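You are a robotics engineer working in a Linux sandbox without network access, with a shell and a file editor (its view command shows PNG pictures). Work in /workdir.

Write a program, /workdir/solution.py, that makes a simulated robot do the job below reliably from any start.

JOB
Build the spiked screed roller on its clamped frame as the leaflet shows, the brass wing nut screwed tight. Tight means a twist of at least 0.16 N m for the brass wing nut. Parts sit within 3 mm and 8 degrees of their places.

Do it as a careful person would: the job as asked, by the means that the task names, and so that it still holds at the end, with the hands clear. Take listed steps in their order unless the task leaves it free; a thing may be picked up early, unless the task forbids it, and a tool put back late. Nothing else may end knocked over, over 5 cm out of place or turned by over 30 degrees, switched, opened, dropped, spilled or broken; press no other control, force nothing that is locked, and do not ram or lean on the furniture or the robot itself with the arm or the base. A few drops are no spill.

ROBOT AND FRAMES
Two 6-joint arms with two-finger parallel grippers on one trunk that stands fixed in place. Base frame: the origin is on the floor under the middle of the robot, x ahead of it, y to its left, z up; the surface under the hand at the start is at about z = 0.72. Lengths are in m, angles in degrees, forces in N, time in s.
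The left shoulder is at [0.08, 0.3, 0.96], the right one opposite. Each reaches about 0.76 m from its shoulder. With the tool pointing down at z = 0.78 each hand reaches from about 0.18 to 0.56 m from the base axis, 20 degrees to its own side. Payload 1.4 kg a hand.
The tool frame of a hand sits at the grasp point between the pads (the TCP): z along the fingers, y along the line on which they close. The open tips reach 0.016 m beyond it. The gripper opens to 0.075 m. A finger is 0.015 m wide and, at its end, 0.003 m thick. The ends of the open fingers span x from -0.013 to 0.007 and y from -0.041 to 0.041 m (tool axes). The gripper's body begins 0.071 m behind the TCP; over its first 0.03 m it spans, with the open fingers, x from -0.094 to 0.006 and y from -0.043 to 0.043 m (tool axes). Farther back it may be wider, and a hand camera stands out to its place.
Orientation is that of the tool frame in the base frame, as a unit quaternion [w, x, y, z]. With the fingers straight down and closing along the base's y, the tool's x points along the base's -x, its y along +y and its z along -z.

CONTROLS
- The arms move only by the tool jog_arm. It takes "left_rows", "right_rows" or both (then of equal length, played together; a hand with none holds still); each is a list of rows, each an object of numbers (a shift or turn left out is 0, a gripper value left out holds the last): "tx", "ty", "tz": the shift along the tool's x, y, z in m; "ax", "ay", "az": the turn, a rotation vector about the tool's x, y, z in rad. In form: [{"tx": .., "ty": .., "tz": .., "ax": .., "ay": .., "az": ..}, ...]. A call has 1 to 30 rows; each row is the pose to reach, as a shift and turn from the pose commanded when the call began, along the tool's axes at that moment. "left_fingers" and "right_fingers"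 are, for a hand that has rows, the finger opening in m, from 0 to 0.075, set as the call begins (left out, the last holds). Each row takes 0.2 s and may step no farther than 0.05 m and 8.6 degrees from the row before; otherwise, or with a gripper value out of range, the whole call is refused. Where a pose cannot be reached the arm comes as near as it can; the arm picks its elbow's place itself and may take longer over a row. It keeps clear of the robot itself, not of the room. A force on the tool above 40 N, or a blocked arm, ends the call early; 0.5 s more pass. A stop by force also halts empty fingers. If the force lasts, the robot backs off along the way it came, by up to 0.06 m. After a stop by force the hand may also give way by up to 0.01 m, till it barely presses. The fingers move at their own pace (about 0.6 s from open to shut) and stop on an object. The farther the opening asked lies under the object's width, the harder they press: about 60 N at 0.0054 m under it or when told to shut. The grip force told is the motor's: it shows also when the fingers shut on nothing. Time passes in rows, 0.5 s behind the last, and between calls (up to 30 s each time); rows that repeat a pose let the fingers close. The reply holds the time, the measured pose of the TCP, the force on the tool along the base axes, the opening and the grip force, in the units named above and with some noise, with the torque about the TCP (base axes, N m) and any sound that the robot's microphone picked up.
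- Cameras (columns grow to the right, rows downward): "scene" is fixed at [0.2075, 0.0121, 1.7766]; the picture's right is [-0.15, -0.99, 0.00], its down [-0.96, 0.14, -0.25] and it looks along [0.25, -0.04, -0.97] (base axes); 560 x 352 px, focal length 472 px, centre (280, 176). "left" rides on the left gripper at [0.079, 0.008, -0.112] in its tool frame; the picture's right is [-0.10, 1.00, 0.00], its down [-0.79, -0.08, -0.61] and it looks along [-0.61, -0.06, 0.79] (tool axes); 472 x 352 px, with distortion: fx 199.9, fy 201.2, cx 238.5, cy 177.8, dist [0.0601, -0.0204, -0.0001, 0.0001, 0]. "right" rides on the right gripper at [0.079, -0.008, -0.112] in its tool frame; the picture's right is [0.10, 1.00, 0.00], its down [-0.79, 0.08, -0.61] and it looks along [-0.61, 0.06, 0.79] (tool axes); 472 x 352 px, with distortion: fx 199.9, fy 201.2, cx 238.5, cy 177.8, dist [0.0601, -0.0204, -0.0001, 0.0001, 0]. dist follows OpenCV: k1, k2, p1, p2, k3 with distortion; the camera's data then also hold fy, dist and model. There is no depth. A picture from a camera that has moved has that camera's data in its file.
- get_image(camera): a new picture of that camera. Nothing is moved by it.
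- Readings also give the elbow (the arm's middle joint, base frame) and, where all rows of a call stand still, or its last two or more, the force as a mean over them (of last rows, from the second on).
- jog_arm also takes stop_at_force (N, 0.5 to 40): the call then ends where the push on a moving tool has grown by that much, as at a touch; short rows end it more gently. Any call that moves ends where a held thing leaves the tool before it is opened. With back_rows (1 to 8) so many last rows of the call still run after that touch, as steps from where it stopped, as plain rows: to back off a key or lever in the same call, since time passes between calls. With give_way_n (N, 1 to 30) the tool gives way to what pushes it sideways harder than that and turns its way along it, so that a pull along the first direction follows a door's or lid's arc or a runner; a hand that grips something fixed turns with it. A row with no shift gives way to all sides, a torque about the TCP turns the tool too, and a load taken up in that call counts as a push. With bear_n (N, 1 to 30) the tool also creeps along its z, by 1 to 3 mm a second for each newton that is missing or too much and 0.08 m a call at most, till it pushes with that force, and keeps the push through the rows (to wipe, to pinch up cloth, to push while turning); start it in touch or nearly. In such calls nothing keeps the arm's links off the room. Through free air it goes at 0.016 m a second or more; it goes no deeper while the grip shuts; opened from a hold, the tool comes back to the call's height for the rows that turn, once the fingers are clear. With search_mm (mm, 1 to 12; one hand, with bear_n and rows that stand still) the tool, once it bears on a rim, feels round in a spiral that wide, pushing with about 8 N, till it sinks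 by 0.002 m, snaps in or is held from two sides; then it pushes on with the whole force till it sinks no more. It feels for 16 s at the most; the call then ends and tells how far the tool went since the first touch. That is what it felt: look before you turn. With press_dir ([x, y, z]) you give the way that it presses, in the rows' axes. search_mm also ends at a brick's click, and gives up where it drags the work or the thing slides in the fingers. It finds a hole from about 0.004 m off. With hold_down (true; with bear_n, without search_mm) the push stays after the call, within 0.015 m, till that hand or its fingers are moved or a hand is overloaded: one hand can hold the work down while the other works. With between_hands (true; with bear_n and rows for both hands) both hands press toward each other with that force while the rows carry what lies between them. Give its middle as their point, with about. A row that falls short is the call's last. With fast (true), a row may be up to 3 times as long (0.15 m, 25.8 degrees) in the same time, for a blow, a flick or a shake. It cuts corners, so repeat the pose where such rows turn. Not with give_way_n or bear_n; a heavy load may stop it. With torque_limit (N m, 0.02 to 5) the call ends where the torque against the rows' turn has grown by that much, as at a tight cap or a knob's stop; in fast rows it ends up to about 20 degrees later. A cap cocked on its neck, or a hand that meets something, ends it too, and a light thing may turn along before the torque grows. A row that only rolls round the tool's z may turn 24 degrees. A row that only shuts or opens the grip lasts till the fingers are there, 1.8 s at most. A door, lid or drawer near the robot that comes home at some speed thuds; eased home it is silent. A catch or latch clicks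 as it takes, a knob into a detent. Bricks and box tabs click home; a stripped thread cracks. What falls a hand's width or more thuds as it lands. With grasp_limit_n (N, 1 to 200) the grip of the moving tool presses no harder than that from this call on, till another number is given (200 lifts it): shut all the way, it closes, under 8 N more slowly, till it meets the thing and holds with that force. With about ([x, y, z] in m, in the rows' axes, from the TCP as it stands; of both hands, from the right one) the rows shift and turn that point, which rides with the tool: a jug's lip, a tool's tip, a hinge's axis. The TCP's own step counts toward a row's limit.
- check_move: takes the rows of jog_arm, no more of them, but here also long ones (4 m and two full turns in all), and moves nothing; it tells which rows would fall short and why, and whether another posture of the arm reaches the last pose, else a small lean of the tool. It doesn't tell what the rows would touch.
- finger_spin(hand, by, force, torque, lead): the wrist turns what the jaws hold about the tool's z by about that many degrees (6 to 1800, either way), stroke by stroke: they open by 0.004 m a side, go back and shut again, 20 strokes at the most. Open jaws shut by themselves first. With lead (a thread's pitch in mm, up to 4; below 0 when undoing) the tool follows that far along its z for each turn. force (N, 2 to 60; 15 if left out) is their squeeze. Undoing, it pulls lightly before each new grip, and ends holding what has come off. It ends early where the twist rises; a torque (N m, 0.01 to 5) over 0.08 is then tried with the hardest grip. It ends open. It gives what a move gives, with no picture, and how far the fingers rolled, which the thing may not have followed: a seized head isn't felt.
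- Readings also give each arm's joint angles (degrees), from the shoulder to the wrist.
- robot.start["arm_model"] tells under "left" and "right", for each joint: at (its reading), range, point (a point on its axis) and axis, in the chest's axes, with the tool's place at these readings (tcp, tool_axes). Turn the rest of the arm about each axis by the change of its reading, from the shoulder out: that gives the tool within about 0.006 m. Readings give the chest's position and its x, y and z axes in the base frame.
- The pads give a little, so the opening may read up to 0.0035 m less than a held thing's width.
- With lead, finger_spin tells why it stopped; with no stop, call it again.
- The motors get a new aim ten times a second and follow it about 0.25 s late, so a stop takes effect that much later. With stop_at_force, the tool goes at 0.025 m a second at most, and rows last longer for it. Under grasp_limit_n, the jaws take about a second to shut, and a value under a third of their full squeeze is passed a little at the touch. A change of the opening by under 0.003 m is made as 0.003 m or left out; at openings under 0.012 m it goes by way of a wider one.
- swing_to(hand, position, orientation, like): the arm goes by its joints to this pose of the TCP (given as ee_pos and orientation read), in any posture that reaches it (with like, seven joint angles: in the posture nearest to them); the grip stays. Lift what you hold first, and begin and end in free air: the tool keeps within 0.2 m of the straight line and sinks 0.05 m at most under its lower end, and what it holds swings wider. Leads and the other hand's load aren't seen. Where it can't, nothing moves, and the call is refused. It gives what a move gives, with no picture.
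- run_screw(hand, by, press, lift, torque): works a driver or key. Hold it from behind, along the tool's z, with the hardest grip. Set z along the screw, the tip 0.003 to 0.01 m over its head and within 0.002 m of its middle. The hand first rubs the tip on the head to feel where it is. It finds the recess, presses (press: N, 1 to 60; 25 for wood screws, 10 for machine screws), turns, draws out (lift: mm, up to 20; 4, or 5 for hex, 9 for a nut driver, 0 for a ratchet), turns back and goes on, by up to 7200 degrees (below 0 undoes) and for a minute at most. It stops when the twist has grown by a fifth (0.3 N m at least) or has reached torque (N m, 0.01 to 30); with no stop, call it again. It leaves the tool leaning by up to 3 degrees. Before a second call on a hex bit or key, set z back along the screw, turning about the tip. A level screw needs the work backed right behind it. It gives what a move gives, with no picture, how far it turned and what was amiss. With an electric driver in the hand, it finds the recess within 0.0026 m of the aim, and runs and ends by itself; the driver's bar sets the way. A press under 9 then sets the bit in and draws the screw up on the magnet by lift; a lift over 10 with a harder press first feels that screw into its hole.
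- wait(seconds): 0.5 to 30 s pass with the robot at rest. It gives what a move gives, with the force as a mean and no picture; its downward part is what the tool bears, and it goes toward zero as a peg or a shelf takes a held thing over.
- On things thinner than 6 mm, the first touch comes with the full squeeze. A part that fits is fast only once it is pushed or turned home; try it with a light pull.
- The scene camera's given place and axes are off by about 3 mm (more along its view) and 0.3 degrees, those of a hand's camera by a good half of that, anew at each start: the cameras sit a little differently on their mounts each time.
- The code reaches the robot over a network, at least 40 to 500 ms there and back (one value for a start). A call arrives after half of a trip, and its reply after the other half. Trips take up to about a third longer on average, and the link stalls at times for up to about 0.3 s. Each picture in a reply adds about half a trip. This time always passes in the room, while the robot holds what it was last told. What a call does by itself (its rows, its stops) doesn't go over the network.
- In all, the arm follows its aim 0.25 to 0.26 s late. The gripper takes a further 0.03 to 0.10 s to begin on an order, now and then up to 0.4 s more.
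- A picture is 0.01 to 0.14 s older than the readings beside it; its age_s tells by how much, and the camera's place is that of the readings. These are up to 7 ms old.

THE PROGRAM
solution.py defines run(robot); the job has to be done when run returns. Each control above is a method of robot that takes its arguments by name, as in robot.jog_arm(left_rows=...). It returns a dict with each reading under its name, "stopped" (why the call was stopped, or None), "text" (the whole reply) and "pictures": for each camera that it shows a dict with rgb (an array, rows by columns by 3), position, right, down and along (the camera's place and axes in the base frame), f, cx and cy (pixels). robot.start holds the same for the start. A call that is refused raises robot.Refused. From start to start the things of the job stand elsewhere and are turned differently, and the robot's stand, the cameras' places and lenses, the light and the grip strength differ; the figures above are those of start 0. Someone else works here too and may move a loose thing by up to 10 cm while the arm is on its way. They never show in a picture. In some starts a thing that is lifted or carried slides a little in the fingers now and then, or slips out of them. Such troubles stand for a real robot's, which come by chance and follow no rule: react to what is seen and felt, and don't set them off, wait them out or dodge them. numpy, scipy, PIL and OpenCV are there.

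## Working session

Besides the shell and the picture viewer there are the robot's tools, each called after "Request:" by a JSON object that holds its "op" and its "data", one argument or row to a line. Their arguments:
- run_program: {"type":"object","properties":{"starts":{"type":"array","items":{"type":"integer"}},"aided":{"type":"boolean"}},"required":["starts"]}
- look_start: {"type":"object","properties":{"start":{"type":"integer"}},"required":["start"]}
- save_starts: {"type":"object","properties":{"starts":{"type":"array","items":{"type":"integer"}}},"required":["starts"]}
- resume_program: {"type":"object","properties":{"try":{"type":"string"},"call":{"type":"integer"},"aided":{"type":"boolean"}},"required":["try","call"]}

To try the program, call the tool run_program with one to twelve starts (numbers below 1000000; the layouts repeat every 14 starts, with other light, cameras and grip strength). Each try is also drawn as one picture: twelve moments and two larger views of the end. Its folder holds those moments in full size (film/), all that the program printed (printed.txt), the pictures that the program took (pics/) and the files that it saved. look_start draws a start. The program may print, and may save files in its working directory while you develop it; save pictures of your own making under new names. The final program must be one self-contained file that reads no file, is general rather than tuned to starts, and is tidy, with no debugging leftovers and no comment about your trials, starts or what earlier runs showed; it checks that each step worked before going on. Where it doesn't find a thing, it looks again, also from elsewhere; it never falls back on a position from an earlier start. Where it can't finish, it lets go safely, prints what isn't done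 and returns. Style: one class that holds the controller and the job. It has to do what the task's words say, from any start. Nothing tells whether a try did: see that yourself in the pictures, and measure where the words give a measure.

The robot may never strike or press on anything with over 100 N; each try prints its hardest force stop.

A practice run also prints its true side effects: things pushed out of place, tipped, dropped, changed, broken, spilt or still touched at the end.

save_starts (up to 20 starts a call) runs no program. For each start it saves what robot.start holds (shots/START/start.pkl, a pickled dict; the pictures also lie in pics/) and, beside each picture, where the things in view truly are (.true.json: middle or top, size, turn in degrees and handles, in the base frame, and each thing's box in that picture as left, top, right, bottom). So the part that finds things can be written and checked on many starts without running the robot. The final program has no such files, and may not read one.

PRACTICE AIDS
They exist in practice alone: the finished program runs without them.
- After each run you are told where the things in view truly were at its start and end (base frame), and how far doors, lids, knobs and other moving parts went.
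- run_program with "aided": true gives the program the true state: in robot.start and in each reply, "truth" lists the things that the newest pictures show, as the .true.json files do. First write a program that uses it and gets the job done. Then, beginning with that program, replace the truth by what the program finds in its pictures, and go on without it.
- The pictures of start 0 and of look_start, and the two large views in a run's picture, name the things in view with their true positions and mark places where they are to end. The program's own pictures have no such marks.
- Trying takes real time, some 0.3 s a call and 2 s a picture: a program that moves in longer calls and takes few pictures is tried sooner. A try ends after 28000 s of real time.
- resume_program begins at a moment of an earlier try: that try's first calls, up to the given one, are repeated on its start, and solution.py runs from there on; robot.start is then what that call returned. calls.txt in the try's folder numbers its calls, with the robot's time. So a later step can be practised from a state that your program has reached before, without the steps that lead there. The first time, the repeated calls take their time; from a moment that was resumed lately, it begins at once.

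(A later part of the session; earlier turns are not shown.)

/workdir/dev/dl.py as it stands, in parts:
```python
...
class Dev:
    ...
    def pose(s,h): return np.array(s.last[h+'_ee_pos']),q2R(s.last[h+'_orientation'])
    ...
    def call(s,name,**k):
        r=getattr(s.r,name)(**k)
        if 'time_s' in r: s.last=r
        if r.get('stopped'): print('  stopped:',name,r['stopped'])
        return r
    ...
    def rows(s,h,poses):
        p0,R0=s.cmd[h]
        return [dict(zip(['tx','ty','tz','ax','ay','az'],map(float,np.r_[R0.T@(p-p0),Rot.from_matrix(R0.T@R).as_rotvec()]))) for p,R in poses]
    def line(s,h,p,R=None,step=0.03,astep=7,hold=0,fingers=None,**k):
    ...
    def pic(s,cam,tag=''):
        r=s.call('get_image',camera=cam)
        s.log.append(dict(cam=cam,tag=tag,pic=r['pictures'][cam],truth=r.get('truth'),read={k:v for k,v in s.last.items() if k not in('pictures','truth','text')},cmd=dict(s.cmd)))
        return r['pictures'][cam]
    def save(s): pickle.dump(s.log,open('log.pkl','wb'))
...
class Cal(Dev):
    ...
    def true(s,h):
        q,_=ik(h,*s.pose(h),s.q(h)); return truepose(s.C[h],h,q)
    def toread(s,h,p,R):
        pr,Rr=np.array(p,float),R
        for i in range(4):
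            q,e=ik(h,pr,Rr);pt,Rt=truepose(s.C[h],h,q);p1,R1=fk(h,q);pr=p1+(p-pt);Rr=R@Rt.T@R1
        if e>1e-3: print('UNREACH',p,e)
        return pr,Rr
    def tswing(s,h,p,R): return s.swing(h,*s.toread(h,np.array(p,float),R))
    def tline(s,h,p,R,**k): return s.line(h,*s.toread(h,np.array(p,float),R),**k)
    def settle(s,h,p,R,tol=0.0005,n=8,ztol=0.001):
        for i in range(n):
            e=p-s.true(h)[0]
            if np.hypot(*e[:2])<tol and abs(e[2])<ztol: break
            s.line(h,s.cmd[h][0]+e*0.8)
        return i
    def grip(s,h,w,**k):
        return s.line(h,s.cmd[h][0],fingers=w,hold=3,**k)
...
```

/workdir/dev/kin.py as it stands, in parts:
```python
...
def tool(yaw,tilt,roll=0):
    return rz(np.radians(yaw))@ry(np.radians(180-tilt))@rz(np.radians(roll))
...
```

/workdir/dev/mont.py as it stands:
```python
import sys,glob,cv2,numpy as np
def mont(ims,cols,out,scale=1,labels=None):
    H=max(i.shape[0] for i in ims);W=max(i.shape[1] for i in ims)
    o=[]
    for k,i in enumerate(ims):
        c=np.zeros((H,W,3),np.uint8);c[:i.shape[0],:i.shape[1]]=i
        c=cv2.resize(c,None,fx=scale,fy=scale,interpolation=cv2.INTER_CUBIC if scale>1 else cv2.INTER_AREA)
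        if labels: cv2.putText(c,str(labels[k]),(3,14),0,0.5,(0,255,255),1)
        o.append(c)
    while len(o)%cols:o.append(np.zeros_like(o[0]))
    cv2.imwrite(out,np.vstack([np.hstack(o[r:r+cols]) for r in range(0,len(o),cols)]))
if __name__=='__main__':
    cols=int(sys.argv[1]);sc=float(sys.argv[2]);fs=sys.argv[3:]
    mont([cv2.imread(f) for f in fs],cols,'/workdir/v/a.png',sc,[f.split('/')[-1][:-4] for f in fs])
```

Request:
{"op": "run_program", "data": {
  "starts": [0],
  "aided": true
}}

```text
start 0: the program ran to its end; ended at 255 s after 162 calls; force stops 0; side effects: none; picture: runs/008_start0/film.png
truly, at the start (base frame, m): six-sided core middle [0.508, -0.156, 0.798], turned -96.0 degrees; spike ring middle [0.308, -0.086, 0.728], turned 174.0 degrees; spike ring middle [0.394, -0.1, 0.728], turned -7.0 degrees; spike ring middle [0.439, 0.061, 0.728], turned -27.0 degrees; spike ring middle [0.443, 0.186, 0.728], turned -119.0 degrees; spike ring middle [0.33, 0.232, 0.728], turned 45.0 degrees; spike ring middle [0.539, 0.131, 0.728], turned -2.0 degrees; spike ring middle [0.633, 0.009, 0.728], turned 121.0 degrees; spike ring middle [0.645, 0.155, 0.728], turned -83.0 degrees; end disc middle [0.574, -0.259, 0.726], turned 6.0 degrees; end disc middle [0.433, -0.184, 0.726], turned 179.0 degrees; steel collar middle [0.424, -0.308, 0.725], turned -45.0 degrees; brass wing nut middle [0.434, -0.378, 0.728], turned 26.0 degrees; square walnut block middle [0.413, 0.342, 0.73], turned -91.0 degrees; short walnut block middle [0.343, 0.325, 0.73], turned -91.0 degrees; short walnut block middle [0.483, 0.325, 0.73], turned -89.0 degrees
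truly, at the end (base frame, m): six-sided core middle [0.508, -0.156, 0.798], turned -96.0 degrees; spike ring middle [0.308, -0.086, 0.728], turned 174.0 degrees; spike ring middle [0.394, -0.1, 0.728], turned -7.0 degrees; spike ring middle [0.439, 0.061, 0.728], turned -27.0 degrees; spike ring middle [0.443, 0.186, 0.728], turned -119.0 degrees; spike ring middle [0.33, 0.232, 0.728], turned 45.0 degrees; spike ring middle [0.539, 0.131, 0.728], turned -2.0 degrees; spike ring middle [0.633, 0.009, 0.728], turned 121.0 degrees; spike ring middle [0.645, 0.155, 0.728], turned -83.0 degrees; end disc middle [0.574, -0.259, 0.726], turned 6.0 degrees; end disc middle [0.458, -0.05, 0.768], turned -136.0 degrees; steel collar middle [0.424, -0.308, 0.725], turned -45.0 degrees; brass wing nut middle [0.434, -0.378, 0.728], turned 26.0 degrees; peg block middle [0.508, -0.156, 0.74], turned -96.0 degrees; short walnut block middle [0.343, 0.325, 0.73], turned -91.0 degrees; short walnut block middle [0.483, 0.325, 0.73], turned -89.0 degrees
truly, parts that move: blue mailer left inner wall turns from 90 (shut) to 0 (open) degrees: -0 at the start, -0 to -0 on the way, -0 at the end
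zero jogs [-0.9 -0.1  8.8] [-0.9 -0.1  8.8] [-0.9 -0.1  8.8] [-0.9 -0.1  8.7] [-0.8  0.   8.7] [-0.9  0.1  8.7]
waits [-0.9  0.1  8.6] [-0.9  0.1  8.6] [-0.9  0.1  8.6] [-0.9  0.1  8.5]
-2 [-4.3 -1.8  2.5] [-1.1 -1.8  0.6] [ 1.5 -1.6 -5.1] [-1.2, -1.5, -0.4]
-1.5 [-4.5 -2.5  2. ] [-2.2 -1.7  0.8] [ 1.6 -1.3 -5.7] [-1.4, -1.3, 0.6]
-1 [-3.7 -1.1  4.4] [-0.7 -0.8 -2.7] [ 1.6 -1.3 -7.2] [-1.4, -1.5, -0.5]
-0.5 [-4.3 -0.3  2.7] [-2.3 -0.4  1. ] [ 1.7  0.6 -3.5] [-5.7, -2.9, -0.5]
0 [-3.7 -0.1  4.5] [-1.7 -0.1  0.9] [ 1.6 -0.7 -3.6] [-2.1, -1.6, -0.6]
0.5 [-3.7  0.4  3.4] [-0.4 -0.3 -1.8] [ 1.6 -0.8 -7.7] [-2.4, -1.0, -1.3]
1 [-3.7  0.8  4.7] [-1.5  0.8  0.8] [1.3 0.2 0. ] [-1.2, -1.4, -0.1]
1.5 [-4.1  1.7  4.5] [-0.6  1.1  0.9] [4.9 1.7 0.8] [-2.1, -0.7, 1.5]
2 [-3.7  2.   4.3] [-1.6  2.5  1.3] [5.2 2.4 0.9] [-1.2, -1.9, -0.1]
(2, 0) [ 1.8 -0.4  3.9] [ 6.7 -0.2  0.4] 18.1 {'stopped': None, 'the right tool went since the first touch': [0.001, 0.0002, 0.0003]}
   after [-1.4 -1.6 -0.9] (array([ -6.1,  -5.4, -13.2]), array([-1.4,  2. , -0.1]))
(-2, 0) [-2.  -0.5  1.7] [  0.4   0.4 -74.8] 12.7 {'stopped': None}
   after [-0.1  0.8  5. ] (array([-0.2, -0.3, -7. ]), array([-0.5,  0.6, -0.1]))
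(0, 2) [-0.5  1.9  3.6] [4.7 0.8 0.4] 18.2 {'stopped': None, 'the right tool went since the first touch': [0.0004, -0.0003, 0.0003]}
   after [-3.4 -0.3  0.3] (array([ -6.3,  -5.2, -12. ]), array([-1.6,  2.2,  0.4]))
(-2, -2) [-2.3 -1.8  3.4] [  0.6  -1.  -75.2] 12.7 {'stopped': None}
   after [-0.6 -0.8  5.8] (array([-0.7, -0.9, -6.2]), array([-0.4,  0.5,  0.1]))
[ 1.1  0.9 -2.9]
[  0.4   0.  -72.5] [0.4, 0.6, 1.7]
thud
{'name': 'end disc', 'centre': [0.458, -0.05, 0.768], 'size': [0.04, 0.04, 0.012], 'yaw': -136.0, 'tilt': 0, 'foot_top_z': [0.762, 0.774]}
```

```bash
cd /workdir
cat > dev/phys.py <<'EOF'
from dl import *
np.set_printoptions(precision=1,suppress=True,linewidth=200)
AX=np.array([0.458,-0.050,0.935]);Z=np.array([0,0,1.])
def safe(d,h): sg=1 if h=='left' else -1; d.tswing(h,[0.30,sg*0.2,1.0],tool(-sg*25,40))
def pick(d,h,P,yaw,tilt,w,z=0.0175,name=None):
    P=np.array(P);R=tool(yaw,tilt);k=(0.72+z-P[2])/np.cos(np.radians(tilt)) if P[2]<0.75 else 0.004
    g=P-R[:,2]*k+R[:,0]*0.002;g[2]=0.72+z if P[2]<0.75 else g[2]
    pre=g+Z*0.05 if P[2]<0.75 else g-R[:,2]*0.05
    d.tswing(h,np.r_[pre[:2]-0.03*R[:2,2],0.97],R);d.tline(h,pre,R,fingers=w);d.tline(h,g,R,step=0.01);d.settle(h,g,R,tol=0.001,n=4);d.pic(h,'pregrasp')
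    d.grip(h,0.0);print('w',d.last[h+'_gripper_width'],d.last[h+'_grasp_force'])
    p,R1=d.true(h);off=R1.T@(P-p);off[1]=0
    d.tline(h,g+Z*0.04,R,step=0.01);d.tline(h,np.r_[g[:2]-0.04*R[:2,2],0.97 if P[2]<0.75 else 1.03],R)
    return off
def look(d,h,name,off,tag=''):
    d.pic(h,tag);p,R=d.true(h)
    T=[t for t in d.log[-1]['truth'] if t['name']==name];t=min(T,key=lambda t:np.linalg.norm(t['centre']-p))
    o=R.T@(t['centre']-p);print('  held',name,'off',off*1000,'true',o*1000,'yaw',t['yaw'],'tilt',t['tilt'],'tool yaw %.1f'%np.degrees(np.arctan2(-R[0,1],R[1,1])))
    return o,t
def sweep(d,h,top,R,tries=3,depth=-3.5):
    u=np.cross(R[:,1],Z);v=R[:,1];A=np.c_[u,v,Z];pos=lambda:A.T@(d.true(h)[0]-top)*1000
    for k in range(tries):
        t=top-u*0.004+Z*0.004+v*[0,0.0012,-0.0012][k]
        d.tline(h,t+Z*0.004,R);d.tline(h,t,R);d.settle(h,t,R,ztol=0.002,tol=0.0005,n=5);a=pos()
        d.line(h,d.cmd[h][0]-Z*0.011-u*0.002,step=0.002);b=pos()
        d.line(h,d.cmd[h][0]+u*0.008,step=0.0006);c=pos()
        d.line(h,d.cmd[h][0]-Z*0.005-u*0.004,step=0.002);e=pos()
        print('  sweep',a,b,c,e,d.last[h+'_ft_force'])
        if e[2]<depth: return True
        d.line(h,d.cmd[h][0]+Z*0.02,step=0.005)
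    return False
def down(d,h,top,R,dz,w):
    u=np.cross(R[:,1],Z);A=np.c_[u,R[:,1],Z]
    d.tline(h,top-Z*dz,R,step=0.005);print('  down',dz,A.T@(d.true(h)[0]-top)*1000,d.last[h+'_ft_force'],d.last[h+'_moment'])
    r=d.grip(h,w);print('  heard',r.get('heard'))
    r=d.line(h,d.cmd[h][0]-R[:,2]*0.06-u*0.02);print('  heard',r.get('heard'));d.pic(h,'after')
    print('  stack',[(t['name'][:7],t['centre'][2],t['yaw'],t['tilt']) for t in d.log[-1]['truth'] if np.hypot(*(t['centre']-AX)[:2])<0.01])
    d.tline(h,np.r_[d.cmd[h][0][:2],1.0],R)
    return [t for t in d.log[-1]['truth'] if t['name']=='six-sided core']
EOF
cat > solution.py <<'EOF'
import sys; sys.path.insert(0,'/workdir/dev')
from phys import *
def run(robot):
  d=Cal(robot,0)
  try:
    safe(d,'left');h='right'
    off=pick(d,h,[0.433,-0.184,0.726],-10,45,0.06);R=tool(32,45)
    top=AX+Z*0.006-R@off;d.tline(h,top+Z*0.02,R);look(d,h,'end disc',off,'disc')
    assert sweep(d,h,top,R);down(d,h,top,R,0.098,0.06)
    off=pick(d,h,[0.508,-0.156,0.812],-6,50,0.05);R=tool(32,50)
    top=AX+Z*0.078-R@off;d.tline(h,top+Z*0.02,R);look(d,h,'six-sided core',off,'core')
    assert sweep(d,h,top,R);cy=down(d,h,top,R,0.158,0.05)[0]['yaw']
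    n=0
    for h,P,yaw in(('right',[0.308,-0.086],40),('right',[0.394,-0.1],25),('left',[0.439,0.061],-32),('left',[0.443,0.186],-15),('left',[0.33,0.232],-15),('left',[0.539,0.131],-20),('left',[0.645,0.155],-14),('left',[0.633,0.009],-27)):
        safe(d,'left' if h=='right' else 'right');tilt=45
        off=pick(d,h,P+[0.728],yaw,tilt,0.075);y0=32 if h=='right' else -41;R=tool(y0,tilt)
        top=AX+Z*0.008-R@off;d.tline(h,top+Z*0.02,R);o,t=look(d,h,'spike ring',off,'ring')
        y0+=(cy-t['yaw']+30)%60-30;R=tool(y0,tilt);top=AX+Z*0.008-R@off;d.tline(h,top+Z*0.01,R);d.settle(h,top+Z*0.01,R,tol=0.001,ztol=0.003)
        top=top-Z*0.033;d.tline(h,top+Z*0.008,R,step=0.005);d.pic(h,'ring2');d.tline(h,top-Z*0.012,R,step=0.002);print('  on',(d.true(h)[0]-top)*1000,d.last[h+'_ft_force'])
        cy=down(d,h,top,R,min(0.06,0.128-0.016*n-0.003),0.075)[0]['yaw'];n+=1
    safe(d,'left');h='right'
    off=pick(d,h,[0.574,-0.259,0.726],5,35,0.06);R=tool(32,35)
    top=AX+Z*0.006-R@off;d.tline(h,top+Z*0.02,R);look(d,h,'end disc',off,'disc')
    assert sweep(d,h,top,R);down(d,h,top,R,0.028,0.06)
    off=pick(d,h,[0.424,-0.308,0.725],0,35,0.04);R=tool(32,35)
    top=AX+Z*0.005-R@off;d.tline(h,top+Z*0.02,R);look(d,h,'steel collar',off,'collar')
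    assert sweep(d,h,top,R);down(d,h,top,R,0.017,0.04)
    safe(d,h)
  finally: d.save()
EOF
```

```text
(no output)
```

Request:
{"op": "run_program", "data": {
  "starts": [0],
  "aided": true
}}

```text
start 0: the program ran to its end; ended at 389 s after 276 calls; force stops 2, the hardest at 45 N; side effects: none; picture: runs/009_start0/film.png
truly, at the start (base frame, m): six-sided core middle [0.508, -0.156, 0.798], turned -96.0 degrees; spike ring middle [0.308, -0.086, 0.728], turned 174.0 degrees; spike ring middle [0.394, -0.1, 0.728], turned -7.0 degrees; spike ring middle [0.439, 0.061, 0.728], turned -27.0 degrees; spike ring middle [0.443, 0.186, 0.728], turned -119.0 degrees; spike ring middle [0.33, 0.232, 0.728], turned 45.0 degrees; spike ring middle [0.539, 0.131, 0.728], turned -2.0 degrees; spike ring middle [0.633, 0.009, 0.728], turned 121.0 degrees; spike ring middle [0.645, 0.155, 0.728], turned -83.0 degrees; end disc middle [0.574, -0.259, 0.726], turned 6.0 degrees; end disc middle [0.433, -0.184, 0.726], turned 179.0 degrees; steel collar middle [0.424, -0.308, 0.725], turned -45.0 degrees; brass wing nut middle [0.434, -0.378, 0.728], turned 26.0 degrees; square walnut block middle [0.413, 0.342, 0.73], turned -91.0 degrees; short walnut block middle [0.343, 0.325, 0.73], turned -91.0 degrees; short walnut block middle [0.483, 0.325, 0.73], turned -89.0 degrees
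truly, at the end (base frame, m): six-sided core middle [0.458, -0.05, 0.838], turned -61.0 degrees; spike ring middle [0.458, -0.05, 0.782], turned 179.0 degrees; spike ring middle [0.458, -0.05, 0.798], turned -1.0 degrees; spike ring middle [0.458, -0.05, 0.814], turned -61.0 degrees; spike ring middle [0.458, -0.05, 0.83], turned -121.0 degrees; spike ring middle [0.33, 0.232, 0.728], turned 45.0 degrees; spike ring middle [0.458, -0.05, 0.846], turned 1.0 degrees; spike ring middle [0.458, -0.05, 0.878], turned 121.0 degrees; spike ring middle [0.458, -0.05, 0.862], turned -119.0 degrees; end disc middle [0.458, -0.051, 0.908], turned 30.0 degrees; end disc middle [0.458, -0.05, 0.768], turned -121.0 degrees; steel collar middle [0.458, -0.05, 0.919], turned -13.0 degrees; brass wing nut middle [0.434, -0.378, 0.728], turned 26.0 degrees; short walnut block middle [0.343, 0.325, 0.73], turned -91.0 degrees; square walnut block middle [0.413, 0.342, 0.73], turned -91.0 degrees; peg block middle [0.505, -0.154, 0.74], turned -96.0 degrees
truly, parts that move: blue mailer left inner wall turns from 90 (shut) to 0 (open) degrees: -0 at the start, -0 to -0 on the way, -0 at the end
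'spike r', 0.846, 0.0, 0), ('end dis', 0.768, -121.0, 0)]
w 0.0566 59.7
  held spike ring off [-2.3  0.  13.6] true [-3.4 -0.2 14.7] yaw -110.0 tilt 1 tool yaw -41.1
  on [ -0.    0.5 -10.1] [2.0, -1.9, -0.4]
  down 0.029 [ -0.3   1.3 -27.7] [1.4, -0.7, 0.9] [0.04, 0.01, 0.01]
  heard None
  heard None
  stack [('six-sid', 0.838, -61.0, 0), ('spike r', 0.782, 179.0, 0), ('spike r', 0.798, -1.0, 0), ('spike r', 0.814, -61.0, 0), ('spike r', 0.83, -121.0, 0), ('spike r', 0.846, 1.0, 0), ('spike r', 0.862, -119.0, 0), ('end dis', 0.768, -121.0, 0)]
  stopped: jog_arm stopped in row 1 (left hand): the force on the tool passed its limit at 40 N (the readings are from after the stop); the commanded pose is now the measured one
w 0.0467 60.0
  held spike ring off [19.4  0.  14.2] true [ 7.3 -4.4  8.8] yaw 90.0 tilt 34 tool yaw -41.5
  on [-1.6  3.6 -7.2] [-0.9, 1.5, 2.2]
  down 0.013000000000000001 [-2.5  2.9 -7.3] [-0.9, 0.6, 2.7] [-0.02, 0.02, -0.02]
  heard None
  heard None
  stack [('six-sid', 0.838, -61.0, 0), ('spike r', 0.782, 179.0, 0), ('spike r', 0.798, -1.0, 0), ('spike r', 0.814, -61.0, 0), ('spike r', 0.83, -121.0, 0), ('spike r', 0.846, 1.0, 0), ('spike r', 0.878, 121.0, 0), ('spike r', 0.862, -119.0, 0), ('end dis', 0.768, -121.0, 0)]
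w 0.0387 60.3
  held end disc off [-0.   0.  15.2] true [-0.6  2.  16.9] yaw 33.0 tilt 0 tool yaw 31.9
  sweep [-3.8  0.1  4.5] [-2.4  0.  -3.2] [-0.2  0.4 -6. ] [-0.6  0.4 -8.8] [2.2, 0.7, 1.4]
  down 0.028 [ -0.6  -0.2 -10.4] [-2.7, -1.4, 9.0] [-0.03, -0.01, 0.0]
  heard None
  heard None
  stack [('six-sid', 0.838, -61.0, 0), ('spike r', 0.782, 179.0, 0), ('spike r', 0.798, -1.0, 0), ('spike r', 0.814, -61.0, 0), ('spike r', 0.83, -121.0, 0), ('spike r', 0.846, 1.0, 0), ('spike r', 0.878, 121.0, 0), ('spike r', 0.862, -119.0, 0), ('end dis', 0.908, 33.0, 0), ('end dis', 0.768, -121.0, 0)]
w 0.0166 60.1
  held steel collar off [-1.4  0.  16.1] true [-2.9 -0.2 17. ] yaw -14.0 tilt 1 tool yaw 31.6
  sweep [-4.1 -0.4  2.7] [-3.1 -0.  -2.7] [-0.8  0.7 -4.5] [ -2.4   0.4 -10.3] [1.5, 1.2, 0.2]
  down 0.017 [ -1.1  -0.1 -15.5] [-0.4, 0.0, 0.3] [-0.06, 0.02, -0.04]
  heard None
  heard None
  stack [('six-sid', 0.838, -61.0, 0), ('spike r', 0.782, 179.0, 0), ('spike r', 0.798, -1.0, 0), ('spike r', 0.814, -61.0, 0), ('spike r', 0.83, -121.0, 0), ('spike r', 0.846, 1.0, 0), ('spike r', 0.878, 121.0, 0), ('spike r', 0.862, -119.0, 0), ('end dis', 0.908, 30.0, 0), ('end dis', 0.768, -121.0, 0), ('steel c', 0.919, -13.0, 0)]
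```

```bash
cd /workdir; grep -v stack runs/009_start0/printed.txt | grep -v 'heard None' | head -42 | cut -c1-190; tail -3 runs/009_start0/calls.txt
```

```text
w 0.0381 60.0
  held end disc off [-0.8  0.  16.6] true [-2.7  0.6 18.2] yaw -135.0 tilt 2 tool yaw 31.8
  sweep [-3.8  0.1  5.3] [-3.4 -0.7 -4.1] [-1.4 -1.3 -9. ] [-1.8 -0.9 -8.9] [1.1, 1.5, 1.7]
  stopped: jog_arm stopped in row 15 (right hand): the force on the tool passed its limit at 45 N (the readings are from after the stop); the commanded pose is now the measured one
  down 0.098 [ -2.5   0.1 -12.5] [0.2, -0.5, 1.8] [-0.07, 0.09, -0.01]
  heard thud
w 0.0192 60.2
  held six-sided core off [-1.8  0.   3.6] true [13.1  0.8 17.8] yaw -59.0 tilt 2 tool yaw 31.5
  sweep [-3.7  0.1  2.8] [-4.3 -0.4 -3.5] [-1.7 -0.6 -6.1] [ -2.5   0.  -11.9] [1.2, 0.3, 0.1]
  down 0.158 [   0.7   -0.8 -155. ] [-0.8, -0.1, 4.1] [-0.17, 0.27, -0.04]
w 0.0566 60.3
  held spike ring off [-1.   0.  13.7] true [-1.6  1.6 14.8] yaw 166.0 tilt 0 tool yaw 32.3
  on [ 0.1 -0.  -3.8] [-2.1, -1.9, 3.0]
  down 0.06 [ -0.7   1.3 -58.4] [0.6, 0.3, 0.8] [0.03, 0.06, 0.03]
w 0.0566 59.7
  held spike ring off [ 1.3  0.  13.7] true [-0.6  1.1 15.1] yaw 0.0 tilt 0 tool yaw 31.7
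  on [ 0.5 -0.2 -3. ] [-2.6, -1.8, 5.7]
  down 0.06 [  3.3  -0.7 -11.7] [-15.8, -10.6, 20.8] [-0.02, 0.1, -0.04]
w 0.0566 59.7
  held spike ring off [-0.6  0.  14.4] true [ 0.   2.  15.1] yaw -35.0 tilt 0 tool yaw -40.7
  on [ 0.6  0.7 -9. ] [-0.5, -0.8, 1.3]
  down 0.06 [ -0.4   1.6 -57.7] [0.1, 0.0, 1.5] [0.05, 0.03, 0.02]
w 0.056 59.9
  held spike ring off [-0.8  0.  14.6] true [-1.4  1.6 14.2] yaw -145.0 tilt 1 tool yaw -40.5
  on [ 0.8 -0.1 -4.1] [-1.9, 0.0, 1.5]
  down 0.06 [ -0.1  -0.2 -57.9] [-0.9, 0.3, -0.1] [0.03, 0.0, 0.01]
w 0.0 45.4
  held spike ring off [67.9  0.  96.5] true [346.5  13.9 378.4] yaw 45.0 tilt 0 tool yaw -16.6
  on [-143.7  261.3  148.5] [0.0, -0.3, 2.0]
  down 0.06 [-245.6  166.9  101.7] [0.3, -0.1, 1.4] [0.02, 0.05, -0.03]
w 0.0557 60.6
  held spike ring off [ 1.2  0.  14.1] true [ 0.2  0.3 15. ] yaw -22.0 tilt 0 tool yaw -41.0
  on [ -1.1   0.5 -10.9] [0.9, -0.4, -0.1]
  down 0.045 [ -0.6  -1.6 -43.7] [1.6, 0.5, 1.4] [0.01, 0.0, -0.02]
w 0.0566 59.7
  held spike ring off [-2.3  0.  13.6] true [-3.4 -0.2 14.7] yaw -110.0 tilt 1 tool yaw -41.1
  on [ -0.    0.5 -10.1] [2.0, -1.9, -0.4]
  down 0.029 [ -0.3   1.3 -27.7] [1.4, -0.7, 0.9] [0.04, 0.01, 0.01]
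  stopped: jog_arm stopped in row 1 (left hand): the force on the tool passed its limit at 40 N (the readings are from after the stop); the commanded pose is now the measured one
w 0.0467 60.0
  held spike ring off [19.4  0.  14.2] true [ 7.3 -4.4  8.8] yaw 90.0 tilt 34 tool yaw -41.5
  on [-1.6  3.6 -7.2] [-0.9, 1.5, 2.2]
274 386.9 s get_image
275 387.9 s jog_arm
276 389.1 s swing_to
```

```bash
cd /workdir
cat > solution.py <<'EOF'
import sys; sys.path.insert(0,'/workdir/dev')
from phys import *
def nut(d,h,tag=''):
    d.pic(h,tag);t=[t for t in d.log[-1]['truth'] if 'nut' in t['name'][-4:]];print('  nut',tag,[{k:v for k,v in x.items() if k not in('name','box')} for x in t]);return t[0] if t else None
def run(robot):
  d=Cal(robot,0)
  try:
    safe(d,'left');h='right';safe(d,h)
    P=np.array([0.434,-0.378,0.728]);a=rz(np.radians(-64))[:,0]
    R=tool(-64,-25);W=P+a*0.004
    g=W-R[:,2]*0.010+R[:,0]*0.002;print(g)
    d.tswing(h,g+Z*0.1,R);d.tline(h,g+Z*0.03,R,fingers=0.06);d.tline(h,g,R,step=0.01);d.settle(h,g,R,tol=0.001,n=4);nut(d,h,'pre')
    d.grip(h,0.0,grasp_limit_n=30);d.grip(h,0.0);print('w',d.last[h+'_gripper_width'],d.last[h+'_grasp_force'])
    p,R1=d.true(h);off=R1.T@(P-a*0.0105-p);off[1]=0;print('base off',off*1000)
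    d.tline(h,g+Z*0.06,R,step=0.01);nut(d,h,'held')
    R=tool(45,50);S=np.array([0.42,-0.25,0.7235]);g=S-R@off
    d.tline(h,g+Z*0.06,R);nut(d,h,'held2');d.tline(h,g,R,step=0.005);d.settle(h,g,R,tol=0.002,n=3);nut(d,h,'down')
    r=d.grip(h,0.06);print(r.get('heard'));d.tline(h,g+Z*0.05,R);t=nut(d,h,'stood')
    P=np.array(t['centre']);P[2]=0.725
    yaw=(t['yaw']+90)%180-90
    R=tool(yaw,35);g=P-R[:,2]*0.015+R[:,0]*0.002;g[2]=0.7375
    d.tline(h,g+Z*0.05,R,fingers=0.04);d.tline(h,g,R,step=0.01);d.settle(h,g,R,tol=0.001,n=4);nut(d,h,'pre2')
    d.grip(h,0.0,grasp_limit_n=200);print('w',d.last[h+'_gripper_width'],d.last[h+'_grasp_force'])
    p,R1=d.true(h);off=R1.T@(P-p);off[1]=0;print('hub off',off*1000)
    d.tline(h,g+Z*0.06,R);d.tline(h,[0.38,-0.15,0.98],tool(32,35));R=tool(32,35)
    top=AX+Z*0.005-R@off;d.tline(h,top+Z*0.015,R);nut(d,h,'above')
    d.tswing('left',AX+[-0.05,0.07,-0.01],tool(-47,40));d.pic('left')
  finally: d.save()
EOF
```

```text
(no output)
```

Request:
{"op": "resume_program", "data": {
  "try": "009_start0",
  "call": 276,
  "aided": true
}}

```text
start 0: the program ran to its end; ended at 429 s after 29 calls; force stops 2, the hardest at 45 N; side effects: sr nut is still touched; picture: runs/010_start0/film.png
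truly, at the start (base frame, m): six-sided core middle [0.508, -0.156, 0.798], turned -96.0 degrees; spike ring middle [0.308, -0.086, 0.728], turned 174.0 degrees; spike ring middle [0.394, -0.1, 0.728], turned -7.0 degrees; spike ring middle [0.439, 0.061, 0.728], turned -27.0 degrees; spike ring middle [0.443, 0.186, 0.728], turned -119.0 degrees; spike ring middle [0.33, 0.232, 0.728], turned 45.0 degrees; spike ring middle [0.539, 0.131, 0.728], turned -2.0 degrees; spike ring middle [0.633, 0.009, 0.728], turned 121.0 degrees; spike ring middle [0.645, 0.155, 0.728], turned -83.0 degrees; end disc middle [0.574, -0.259, 0.726], turned 6.0 degrees; end disc middle [0.433, -0.184, 0.726], turned 179.0 degrees; steel collar middle [0.424, -0.308, 0.725], turned -45.0 degrees; brass wing nut middle [0.434, -0.378, 0.728], turned 26.0 degrees; square walnut block middle [0.413, 0.342, 0.73], turned -91.0 degrees; short walnut block middle [0.343, 0.325, 0.73], turned -91.0 degrees; short walnut block middle [0.483, 0.325, 0.73], turned -89.0 degrees
truly, at the end (base frame, m): six-sided core middle [0.458, -0.05, 0.838], turned -61.0 degrees; spike ring middle [0.458, -0.05, 0.782], turned 179.0 degrees; spike ring middle [0.458, -0.05, 0.798], turned -1.0 degrees; spike ring middle [0.458, -0.05, 0.814], turned -61.0 degrees; spike ring middle [0.458, -0.05, 0.83], turned -121.0 degrees; spike ring middle [0.33, 0.232, 0.728], turned 45.0 degrees; spike ring middle [0.458, -0.05, 0.846], turned 1.0 degrees; spike ring middle [0.458, -0.05, 0.878], turned 121.0 degrees; spike ring middle [0.458, -0.05, 0.862], turned -119.0 degrees; end disc middle [0.458, -0.051, 0.908], turned 30.0 degrees; end disc middle [0.458, -0.05, 0.768], turned -121.0 degrees; steel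 collar middle [0.458, -0.05, 0.919], turned -13.0 degrees; brass wing nut middle [0.458, -0.05, 0.96], turned -147.0 degrees; peg block middle [0.505, -0.154, 0.74], turned -96.0 degrees; short walnut block middle [0.343, 0.325, 0.73], turned -91.0 degrees; short walnut block middle [0.483, 0.325, 0.73], turned -89.0 degrees
truly, parts that move: blue mailer left inner wall turns from 90 (shut) to 0 (open) degrees: -0 at the start, -0 to -0 on the way, -0 at the end; blue mailer left wall top turns from 90 (shut) to 0 (open) degrees: -0 at the start, -0 to -0 on the way, -0 at the end
[ 0.4 -0.4  0.7]
  nut pre [{'centre': [0.434, -0.378, 0.728], 'size': [0.04, 0.016, 0.021], 'yaw': 26.0, 'tilt': 90, 'foot_top_z': [0.72, 0.736]}]
w 0.0378 28.6
base off [11.9  0.  15.9]
  nut held [{'centre': [0.434, -0.375, 0.783], 'size': [0.04, 0.016, 0.021], 'yaw': 28.0, 'tilt': 90, 'foot_top_z': [0.769, 0.797]}]
  nut held2 [{'centre': [0.423, -0.249, 0.79], 'size': [0.04, 0.016, 0.021], 'yaw': 119.0, 'tilt': 16, 'foot_top_z': [0.776, 0.804]}]
  nut down [{'centre': [0.422, -0.248, 0.732], 'size': [0.04, 0.016, 0.021], 'yaw': 119.0, 'tilt': 16, 'foot_top_z': [0.718, 0.747]}]
None
  nut stood [{'centre': [0.42, -0.251, 0.73], 'size': [0.04, 0.016, 0.021], 'yaw': 119.0, 'tilt': 0, 'foot_top_z': [0.72, 0.741]}]
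  nut pre2 [{'centre': [0.42, -0.251, 0.73], 'size': [0.04, 0.016, 0.021], 'yaw': 119.0, 'tilt': 0, 'foot_top_z': [0.72, 0.741]}]
w 0.0147 60.2
hub off [-1.1  0.  15.8]
  nut above [{'centre': [0.458, -0.05, 0.959], 'size': [0.04, 0.016, 0.021], 'yaw': -147.0, 'tilt': 0, 'foot_top_z': [0.949, 0.97]}]
```

```bash
cd /workdir; tail -2 runs/010_start0/calls.txt
cat > solution.py <<'EOF'
import sys; sys.path.insert(0,'/workdir/dev')
from phys import *
def nut(d,h,tag=''):
    d.pic(h,tag);t=[t for t in d.log[-1]['truth'] if 'nut' in t['name'][-4:]];print('  nut',tag,[(x['centre'],x['yaw'],x['tilt']) for x in t]);return t[0] if t else None
def run(robot):
  d=Cal(robot,0)
  try:
    h='right';off=np.array([-0.0011,0,0.0158]);R=tool(32,35)
    d.tswing('left',AX+[-0.07,0.13,0.02],tool(-55,40))
    top=AX+Z*0.005-R@off;d.tswing(h,top+Z*0.015,R)
    def hub():
        p,R=d.true(h);return (p+R@off-AX-Z*0.005)*1000
    def show(tag): print(tag,hub(),d.last[h+'_ft_force'],d.last[h+'_moment'],d.last[h+'_gripper_width'],d.last.get('heard'))
    def turn(y0,y1,dz,**k):
        n=int(np.ceil(abs(y1-y0)/6));poses=[]
        for y in np.linspace(y0,y1,n+1)[1:]:
            R=tool(y,35);poses.append(d.toread(h,AX+Z*(0.005+dz)-R@off,R))
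        r=d.call('jog_arm',right_rows=d.rows(h,poses),**k);d.cmd[h]=poses[-1] if not r['stopped'] else d.pose(h)
    turn(32,87,0.01);R=tool(87,35);top=AX+Z*0.005-R@off;show('start')
    sweep(d,h,top,R,tries=1,depth=5);show('swept');nut(d,h);d.pic('left')
    for y in range(87,-23,-22):
        turn(y,y-22,-0.007);show(f'turn {y-22}')
    nut(d,h);d.pic('left')
    turn(-23,-24,0.0);show('relaxed')
    turn(-24,-25,0.006);show('pull')
    turn(-25,-26,0.0);show('relaxed')
    d.grip(h,0.06);show('open');nut(d,h);d.pic('left')
    d.call('wait',seconds=2);nut(d,h)
  finally: d.save()
EOF
```

```text
304 429.1 s swing_to
305 429.2 s get_image
```

Request:
{"op": "resume_program", "data": {
  "try": "010_start0",
  "call": 305,
  "aided": true
}}

```text
start 0: the program ran to its end; ended at 458 s after 29 calls; force stops 0; side effects: none; picture: runs/011_start0/film.png
truly, at the start (base frame, m): six-sided core middle [0.508, -0.156, 0.798], turned -96.0 degrees; spike ring middle [0.308, -0.086, 0.728], turned 174.0 degrees; spike ring middle [0.394, -0.1, 0.728], turned -7.0 degrees; spike ring middle [0.439, 0.061, 0.728], turned -27.0 degrees; spike ring middle [0.443, 0.186, 0.728], turned -119.0 degrees; spike ring middle [0.33, 0.232, 0.728], turned 45.0 degrees; spike ring middle [0.539, 0.131, 0.728], turned -2.0 degrees; spike ring middle [0.633, 0.009, 0.728], turned 121.0 degrees; spike ring middle [0.645, 0.155, 0.728], turned -83.0 degrees; end disc middle [0.574, -0.259, 0.726], turned 6.0 degrees; end disc middle [0.433, -0.184, 0.726], turned 179.0 degrees; steel collar middle [0.424, -0.308, 0.725], turned -45.0 degrees; brass wing nut middle [0.434, -0.378, 0.728], turned 26.0 degrees; square walnut block middle [0.413, 0.342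, 0.73], turned -91.0 degrees; short walnut block middle [0.343, 0.325, 0.73], turned -91.0 degrees; short walnut block middle [0.483, 0.325, 0.73], turned -89.0 degrees
truly, at the end (base frame, m): six-sided core middle [0.458, -0.05, 0.838], turned -61.0 degrees; spike ring middle [0.458, -0.05, 0.782], turned 179.0 degrees; spike ring middle [0.458, -0.05, 0.798], turned -1.0 degrees; spike ring middle [0.458, -0.05, 0.814], turned -61.0 degrees; spike ring middle [0.458, -0.05, 0.83], turned -121.0 degrees; spike ring middle [0.33, 0.232, 0.728], turned 45.0 degrees; spike ring middle [0.458, -0.05, 0.846], turned 1.0 degrees; spike ring middle [0.458, -0.05, 0.878], turned 121.0 degrees; spike ring middle [0.458, -0.05, 0.862], turned -119.0 degrees; end disc middle [0.458, -0.051, 0.908], turned 30.0 degrees; end disc middle [0.458, -0.05, 0.768], turned -121.0 degrees; steel collar middle [0.458, -0.05, 0.919], turned -13.0 degrees; brass wing nut middle [0.381, -0.299, 0.728], turned -160.0 degrees; peg block middle [0.505, -0.154, 0.74], turned -96.0 degrees; short walnut block middle [0.483, 0.325, 0.73], turned -89.0 degrees; square walnut block middle [0.413, 0.342, 0.73], turned -91.0 degrees
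truly, parts that move: blue mailer left inner wall turns from 90 (shut) to 0 (open) degrees: -0 at the start, -0 to -0 on the way, -0 at the end; blue mailer left wall top turns from 90 (shut) to 0 (open) degrees: -0 at the start, -0 to -0 on the way, -0 at the end
start [-1.7  2.2 11.1] [2.0, 0.5, 1.6] [0.0, 0.07, -0.05] 0.0 None
  sweep [-4.3 -0.4  2.6] [-6.1 -0.6 -4.8] [-3.9  0.4 -4.7] [-4.8 -0.2 -5.1] [0.7, -0.4, 5.8]
swept [ 0.  -4.8 -5.1] [0.7, -0.4, 5.8] [-0.05, 0.05, -0.05] 0.0 None
  nut  [([0.381, -0.299, 0.728], -160.0, 90)]
turn 65 [-0.5 -3.8 -3.9] [3.0, 0.4, 3.8] [-0.03, 0.05, 0.1] 0.0 None
turn 43 [-0.1 -4.3 -3.8] [0.4, -0.8, 1.8] [-0.02, 0.05, 0.0] 0.0 None
turn 21 [-0.4 -5.  -3.8] [-4.2, -3.2, -0.1] [0.01, -0.06, 0.07] 0.0 None
turn -1 [-0.9 -5.6 -3.7] [-1.6, -3.2, 0.0] [0.04, -0.03, 0.01] 0.0 None
turn -23 [-1.6 -6.7 -4.2] [-2.4, -3.7, -1.2] [0.02, -0.02, 0.04] 0.0 None
  nut  [([0.381, -0.299, 0.728], -160.0, 90)]
relaxed [-1.8 -6.9 -2.2] [2.6, 2.9, 1.2] [-0.08, 0.03, -0.03] 0.0 None
pull [ 1.8 -2.4  8.2] [0.4, 0.7, 0.3] [0.02, 0.01, 0.03] 0.0 None
relaxed [ 1.4 -1.3  2.7] [0.5, 0.1, 0.4] [0.01, 0.0, -0.01] 0.0 None
open [ 1.2 -0.8  0.8] [-0.8, -0.2, -0.3] [-0.01, 0.0, 0.02] 0.0595 None
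  nut  [([0.381, -0.299, 0.728], -160.0, 90)]
  nut  [([0.381, -0.299, 0.728], -160.0, 90)]
```

```bash
cd /workdir; grep -n -A6 '^30[3-5] ' runs/011_start0/calls.txt | head -12; ls runs/011_start0/film; python3 -c "
import sys,pickle,glob;sys.path.insert(0,'dev')
from mont import *
L=pickle.load(open('runs/010_start0/log.pkl','rb'))
f=sorted(glob.glob('runs/011_start0/film/*'))
mont([l['pic']['rgb'][::-1,::-1,::-1] for l in L[-2:]]+[cv2.resize(cv2.imread(x),(472,352)) for x in f[:1]],3,'v/a.png',1)
"
```

```text
303:303 423.8 s get_image
304:304 425.2 s swing_to
305:305 425.4 s get_image
306-306 426.4 s swing_to
307-307 427.9 s swing_to
308-308 430.6 s jog_arm
309-309 431.5 s jog_arm
310-310 432.4 s jog_arm
311-311 433.2 s jog_arm
00_388s.png
01_388s.png
02_408s.png
03_408s.png
04_408s.png
05_431s.png
06_431s.png
07_455s.png
08_455s.png
09_455s.png
10_458s.png
11_458s.png
```

View /workdir/v/a.png

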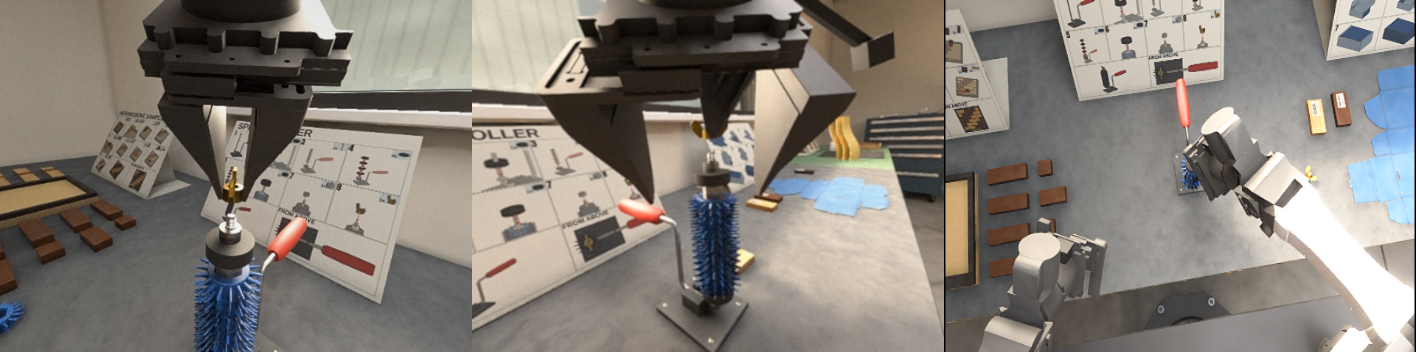

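```bash
cd /workdir; python3 - <<'EOF'
s=open('solution.py').read()
s=s.replace("""    d.tswing('left',AX+[-0.07,0.13,0.02],tool(-55,40))
    top=AX+Z*0.005-R@off;d.tswing(h,top+Z*0.015,R)
""","""    def w(t): print(t,d.last['right_gripper_width'],d.last['right_grasp_force'],d.last.get('heard'),d.last['right_ee_pos'])
    w('0');d.call('wait',seconds=1);w('1')
    d.tswing('left',AX+[-0.07,0.13,0.02],tool(-55,40));w('2')
    top=AX+Z*0.005-R@off;d.tswing(h,top+Z*0.015,R);w('3')
""")
s=s.replace("turn(32,87,0.01);R","turn(32,50,0.012);w('4');turn(50,70,0.012);w('5');turn(70,87,0.012);w('6');assert d.last['right_gripper_width']>0.005;R")
open('solution.py','w').write(s)
EOF
```

```text
(no output)
```

Request:
{"op": "resume_program", "data": {
  "try": "010_start0",
  "call": 305,
  "aided": true
}}

```text
start 0: the program crashed; ended at 434 s after 6 calls; force stops 0; side effects: none; picture: runs/012_start0/film.png
truly, at the start (base frame, m): six-sided core middle [0.508, -0.156, 0.798], turned -96.0 degrees; spike ring middle [0.308, -0.086, 0.728], turned 174.0 degrees; spike ring middle [0.394, -0.1, 0.728], turned -7.0 degrees; spike ring middle [0.439, 0.061, 0.728], turned -27.0 degrees; spike ring middle [0.443, 0.186, 0.728], turned -119.0 degrees; spike ring middle [0.33, 0.232, 0.728], turned 45.0 degrees; spike ring middle [0.539, 0.131, 0.728], turned -2.0 degrees; spike ring middle [0.633, 0.009, 0.728], turned 121.0 degrees; spike ring middle [0.645, 0.155, 0.728], turned -83.0 degrees; end disc middle [0.574, -0.259, 0.726], turned 6.0 degrees; end disc middle [0.433, -0.184, 0.726], turned 179.0 degrees; steel collar middle [0.424, -0.308, 0.725], turned -45.0 degrees; brass wing nut middle [0.434, -0.378, 0.728], turned 26.0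 degrees; square walnut block middle [0.413, 0.342, 0.73], turned -91.0 degrees; short walnut block middle [0.343, 0.325, 0.73], turned -91.0 degrees; short walnut block middle [0.483, 0.325, 0.73], turned -89.0 degrees
truly, at the end (base frame, m): six-sided core middle [0.458, -0.05, 0.838], turned -61.0 degrees; spike ring middle [0.458, -0.05, 0.782], turned 179.0 degrees; spike ring middle [0.458, -0.05, 0.798], turned -1.0 degrees; spike ring middle [0.458, -0.05, 0.814], turned -61.0 degrees; spike ring middle [0.458, -0.05, 0.83], turned -121.0 degrees; spike ring middle [0.33, 0.232, 0.728], turned 45.0 degrees; spike ring middle [0.458, -0.05, 0.846], turned 1.0 degrees; spike ring middle [0.458, -0.05, 0.878], turned 121.0 degrees; spike ring middle [0.458, -0.05, 0.862], turned -119.0 degrees; end disc middle [0.458, -0.051, 0.908], turned 30.0 degrees; end disc middle [0.458, -0.05, 0.768], turned -121.0 degrees; steel collar middle [0.458, -0.05, 0.919], turned -13.0 degrees; brass wing nut middle [0.381, -0.299, 0.728], turned -160.0 degrees; peg block middle [0.505, -0.154, 0.74], turned -96.0 degrees; short walnut block middle [0.343, 0.325, 0.73], turned -91.0 degrees; short walnut block middle [0.483, 0.325, 0.73], turned -89.0 degrees
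truly, parts that move: blue mailer left inner wall turns from 90 (shut) to 0 (open) degrees: -0 at the start, -0 to -0 on the way, -0 at the end
0 0.0 43.2 None [0.5048, -0.3187, 0.8805]
1 0.0 42.6 None [0.5048, -0.3187, 0.8805]
2 0.0 42.4 None [0.5048, -0.3177, 0.8803]
3 0.0 42.4 None [0.452, -0.0497, 0.9677]
4 0.0 43.1 None [0.4528, -0.0533, 0.9691]
5 0.0 43.0 None [0.4544, -0.0561, 0.9669]
6 0.0 42.4 None [0.4582, -0.0564, 0.9679]
Traceback (most recent call last):
  File "solution.py", line 21, in run
    turn(32,50,0.012);w('4');turn(50,70,0.012);w('5');turn(70,87,0.012);w('6');assert d.last['right_gripper_width']>0.005;R=tool(87,35);top=AX+Z*0.005-R@off;show('start')
                                                                                      ^^^^^^^^^^^^^^^^^^^^^^^^^^^^^^^^^^^
AssertionError
```

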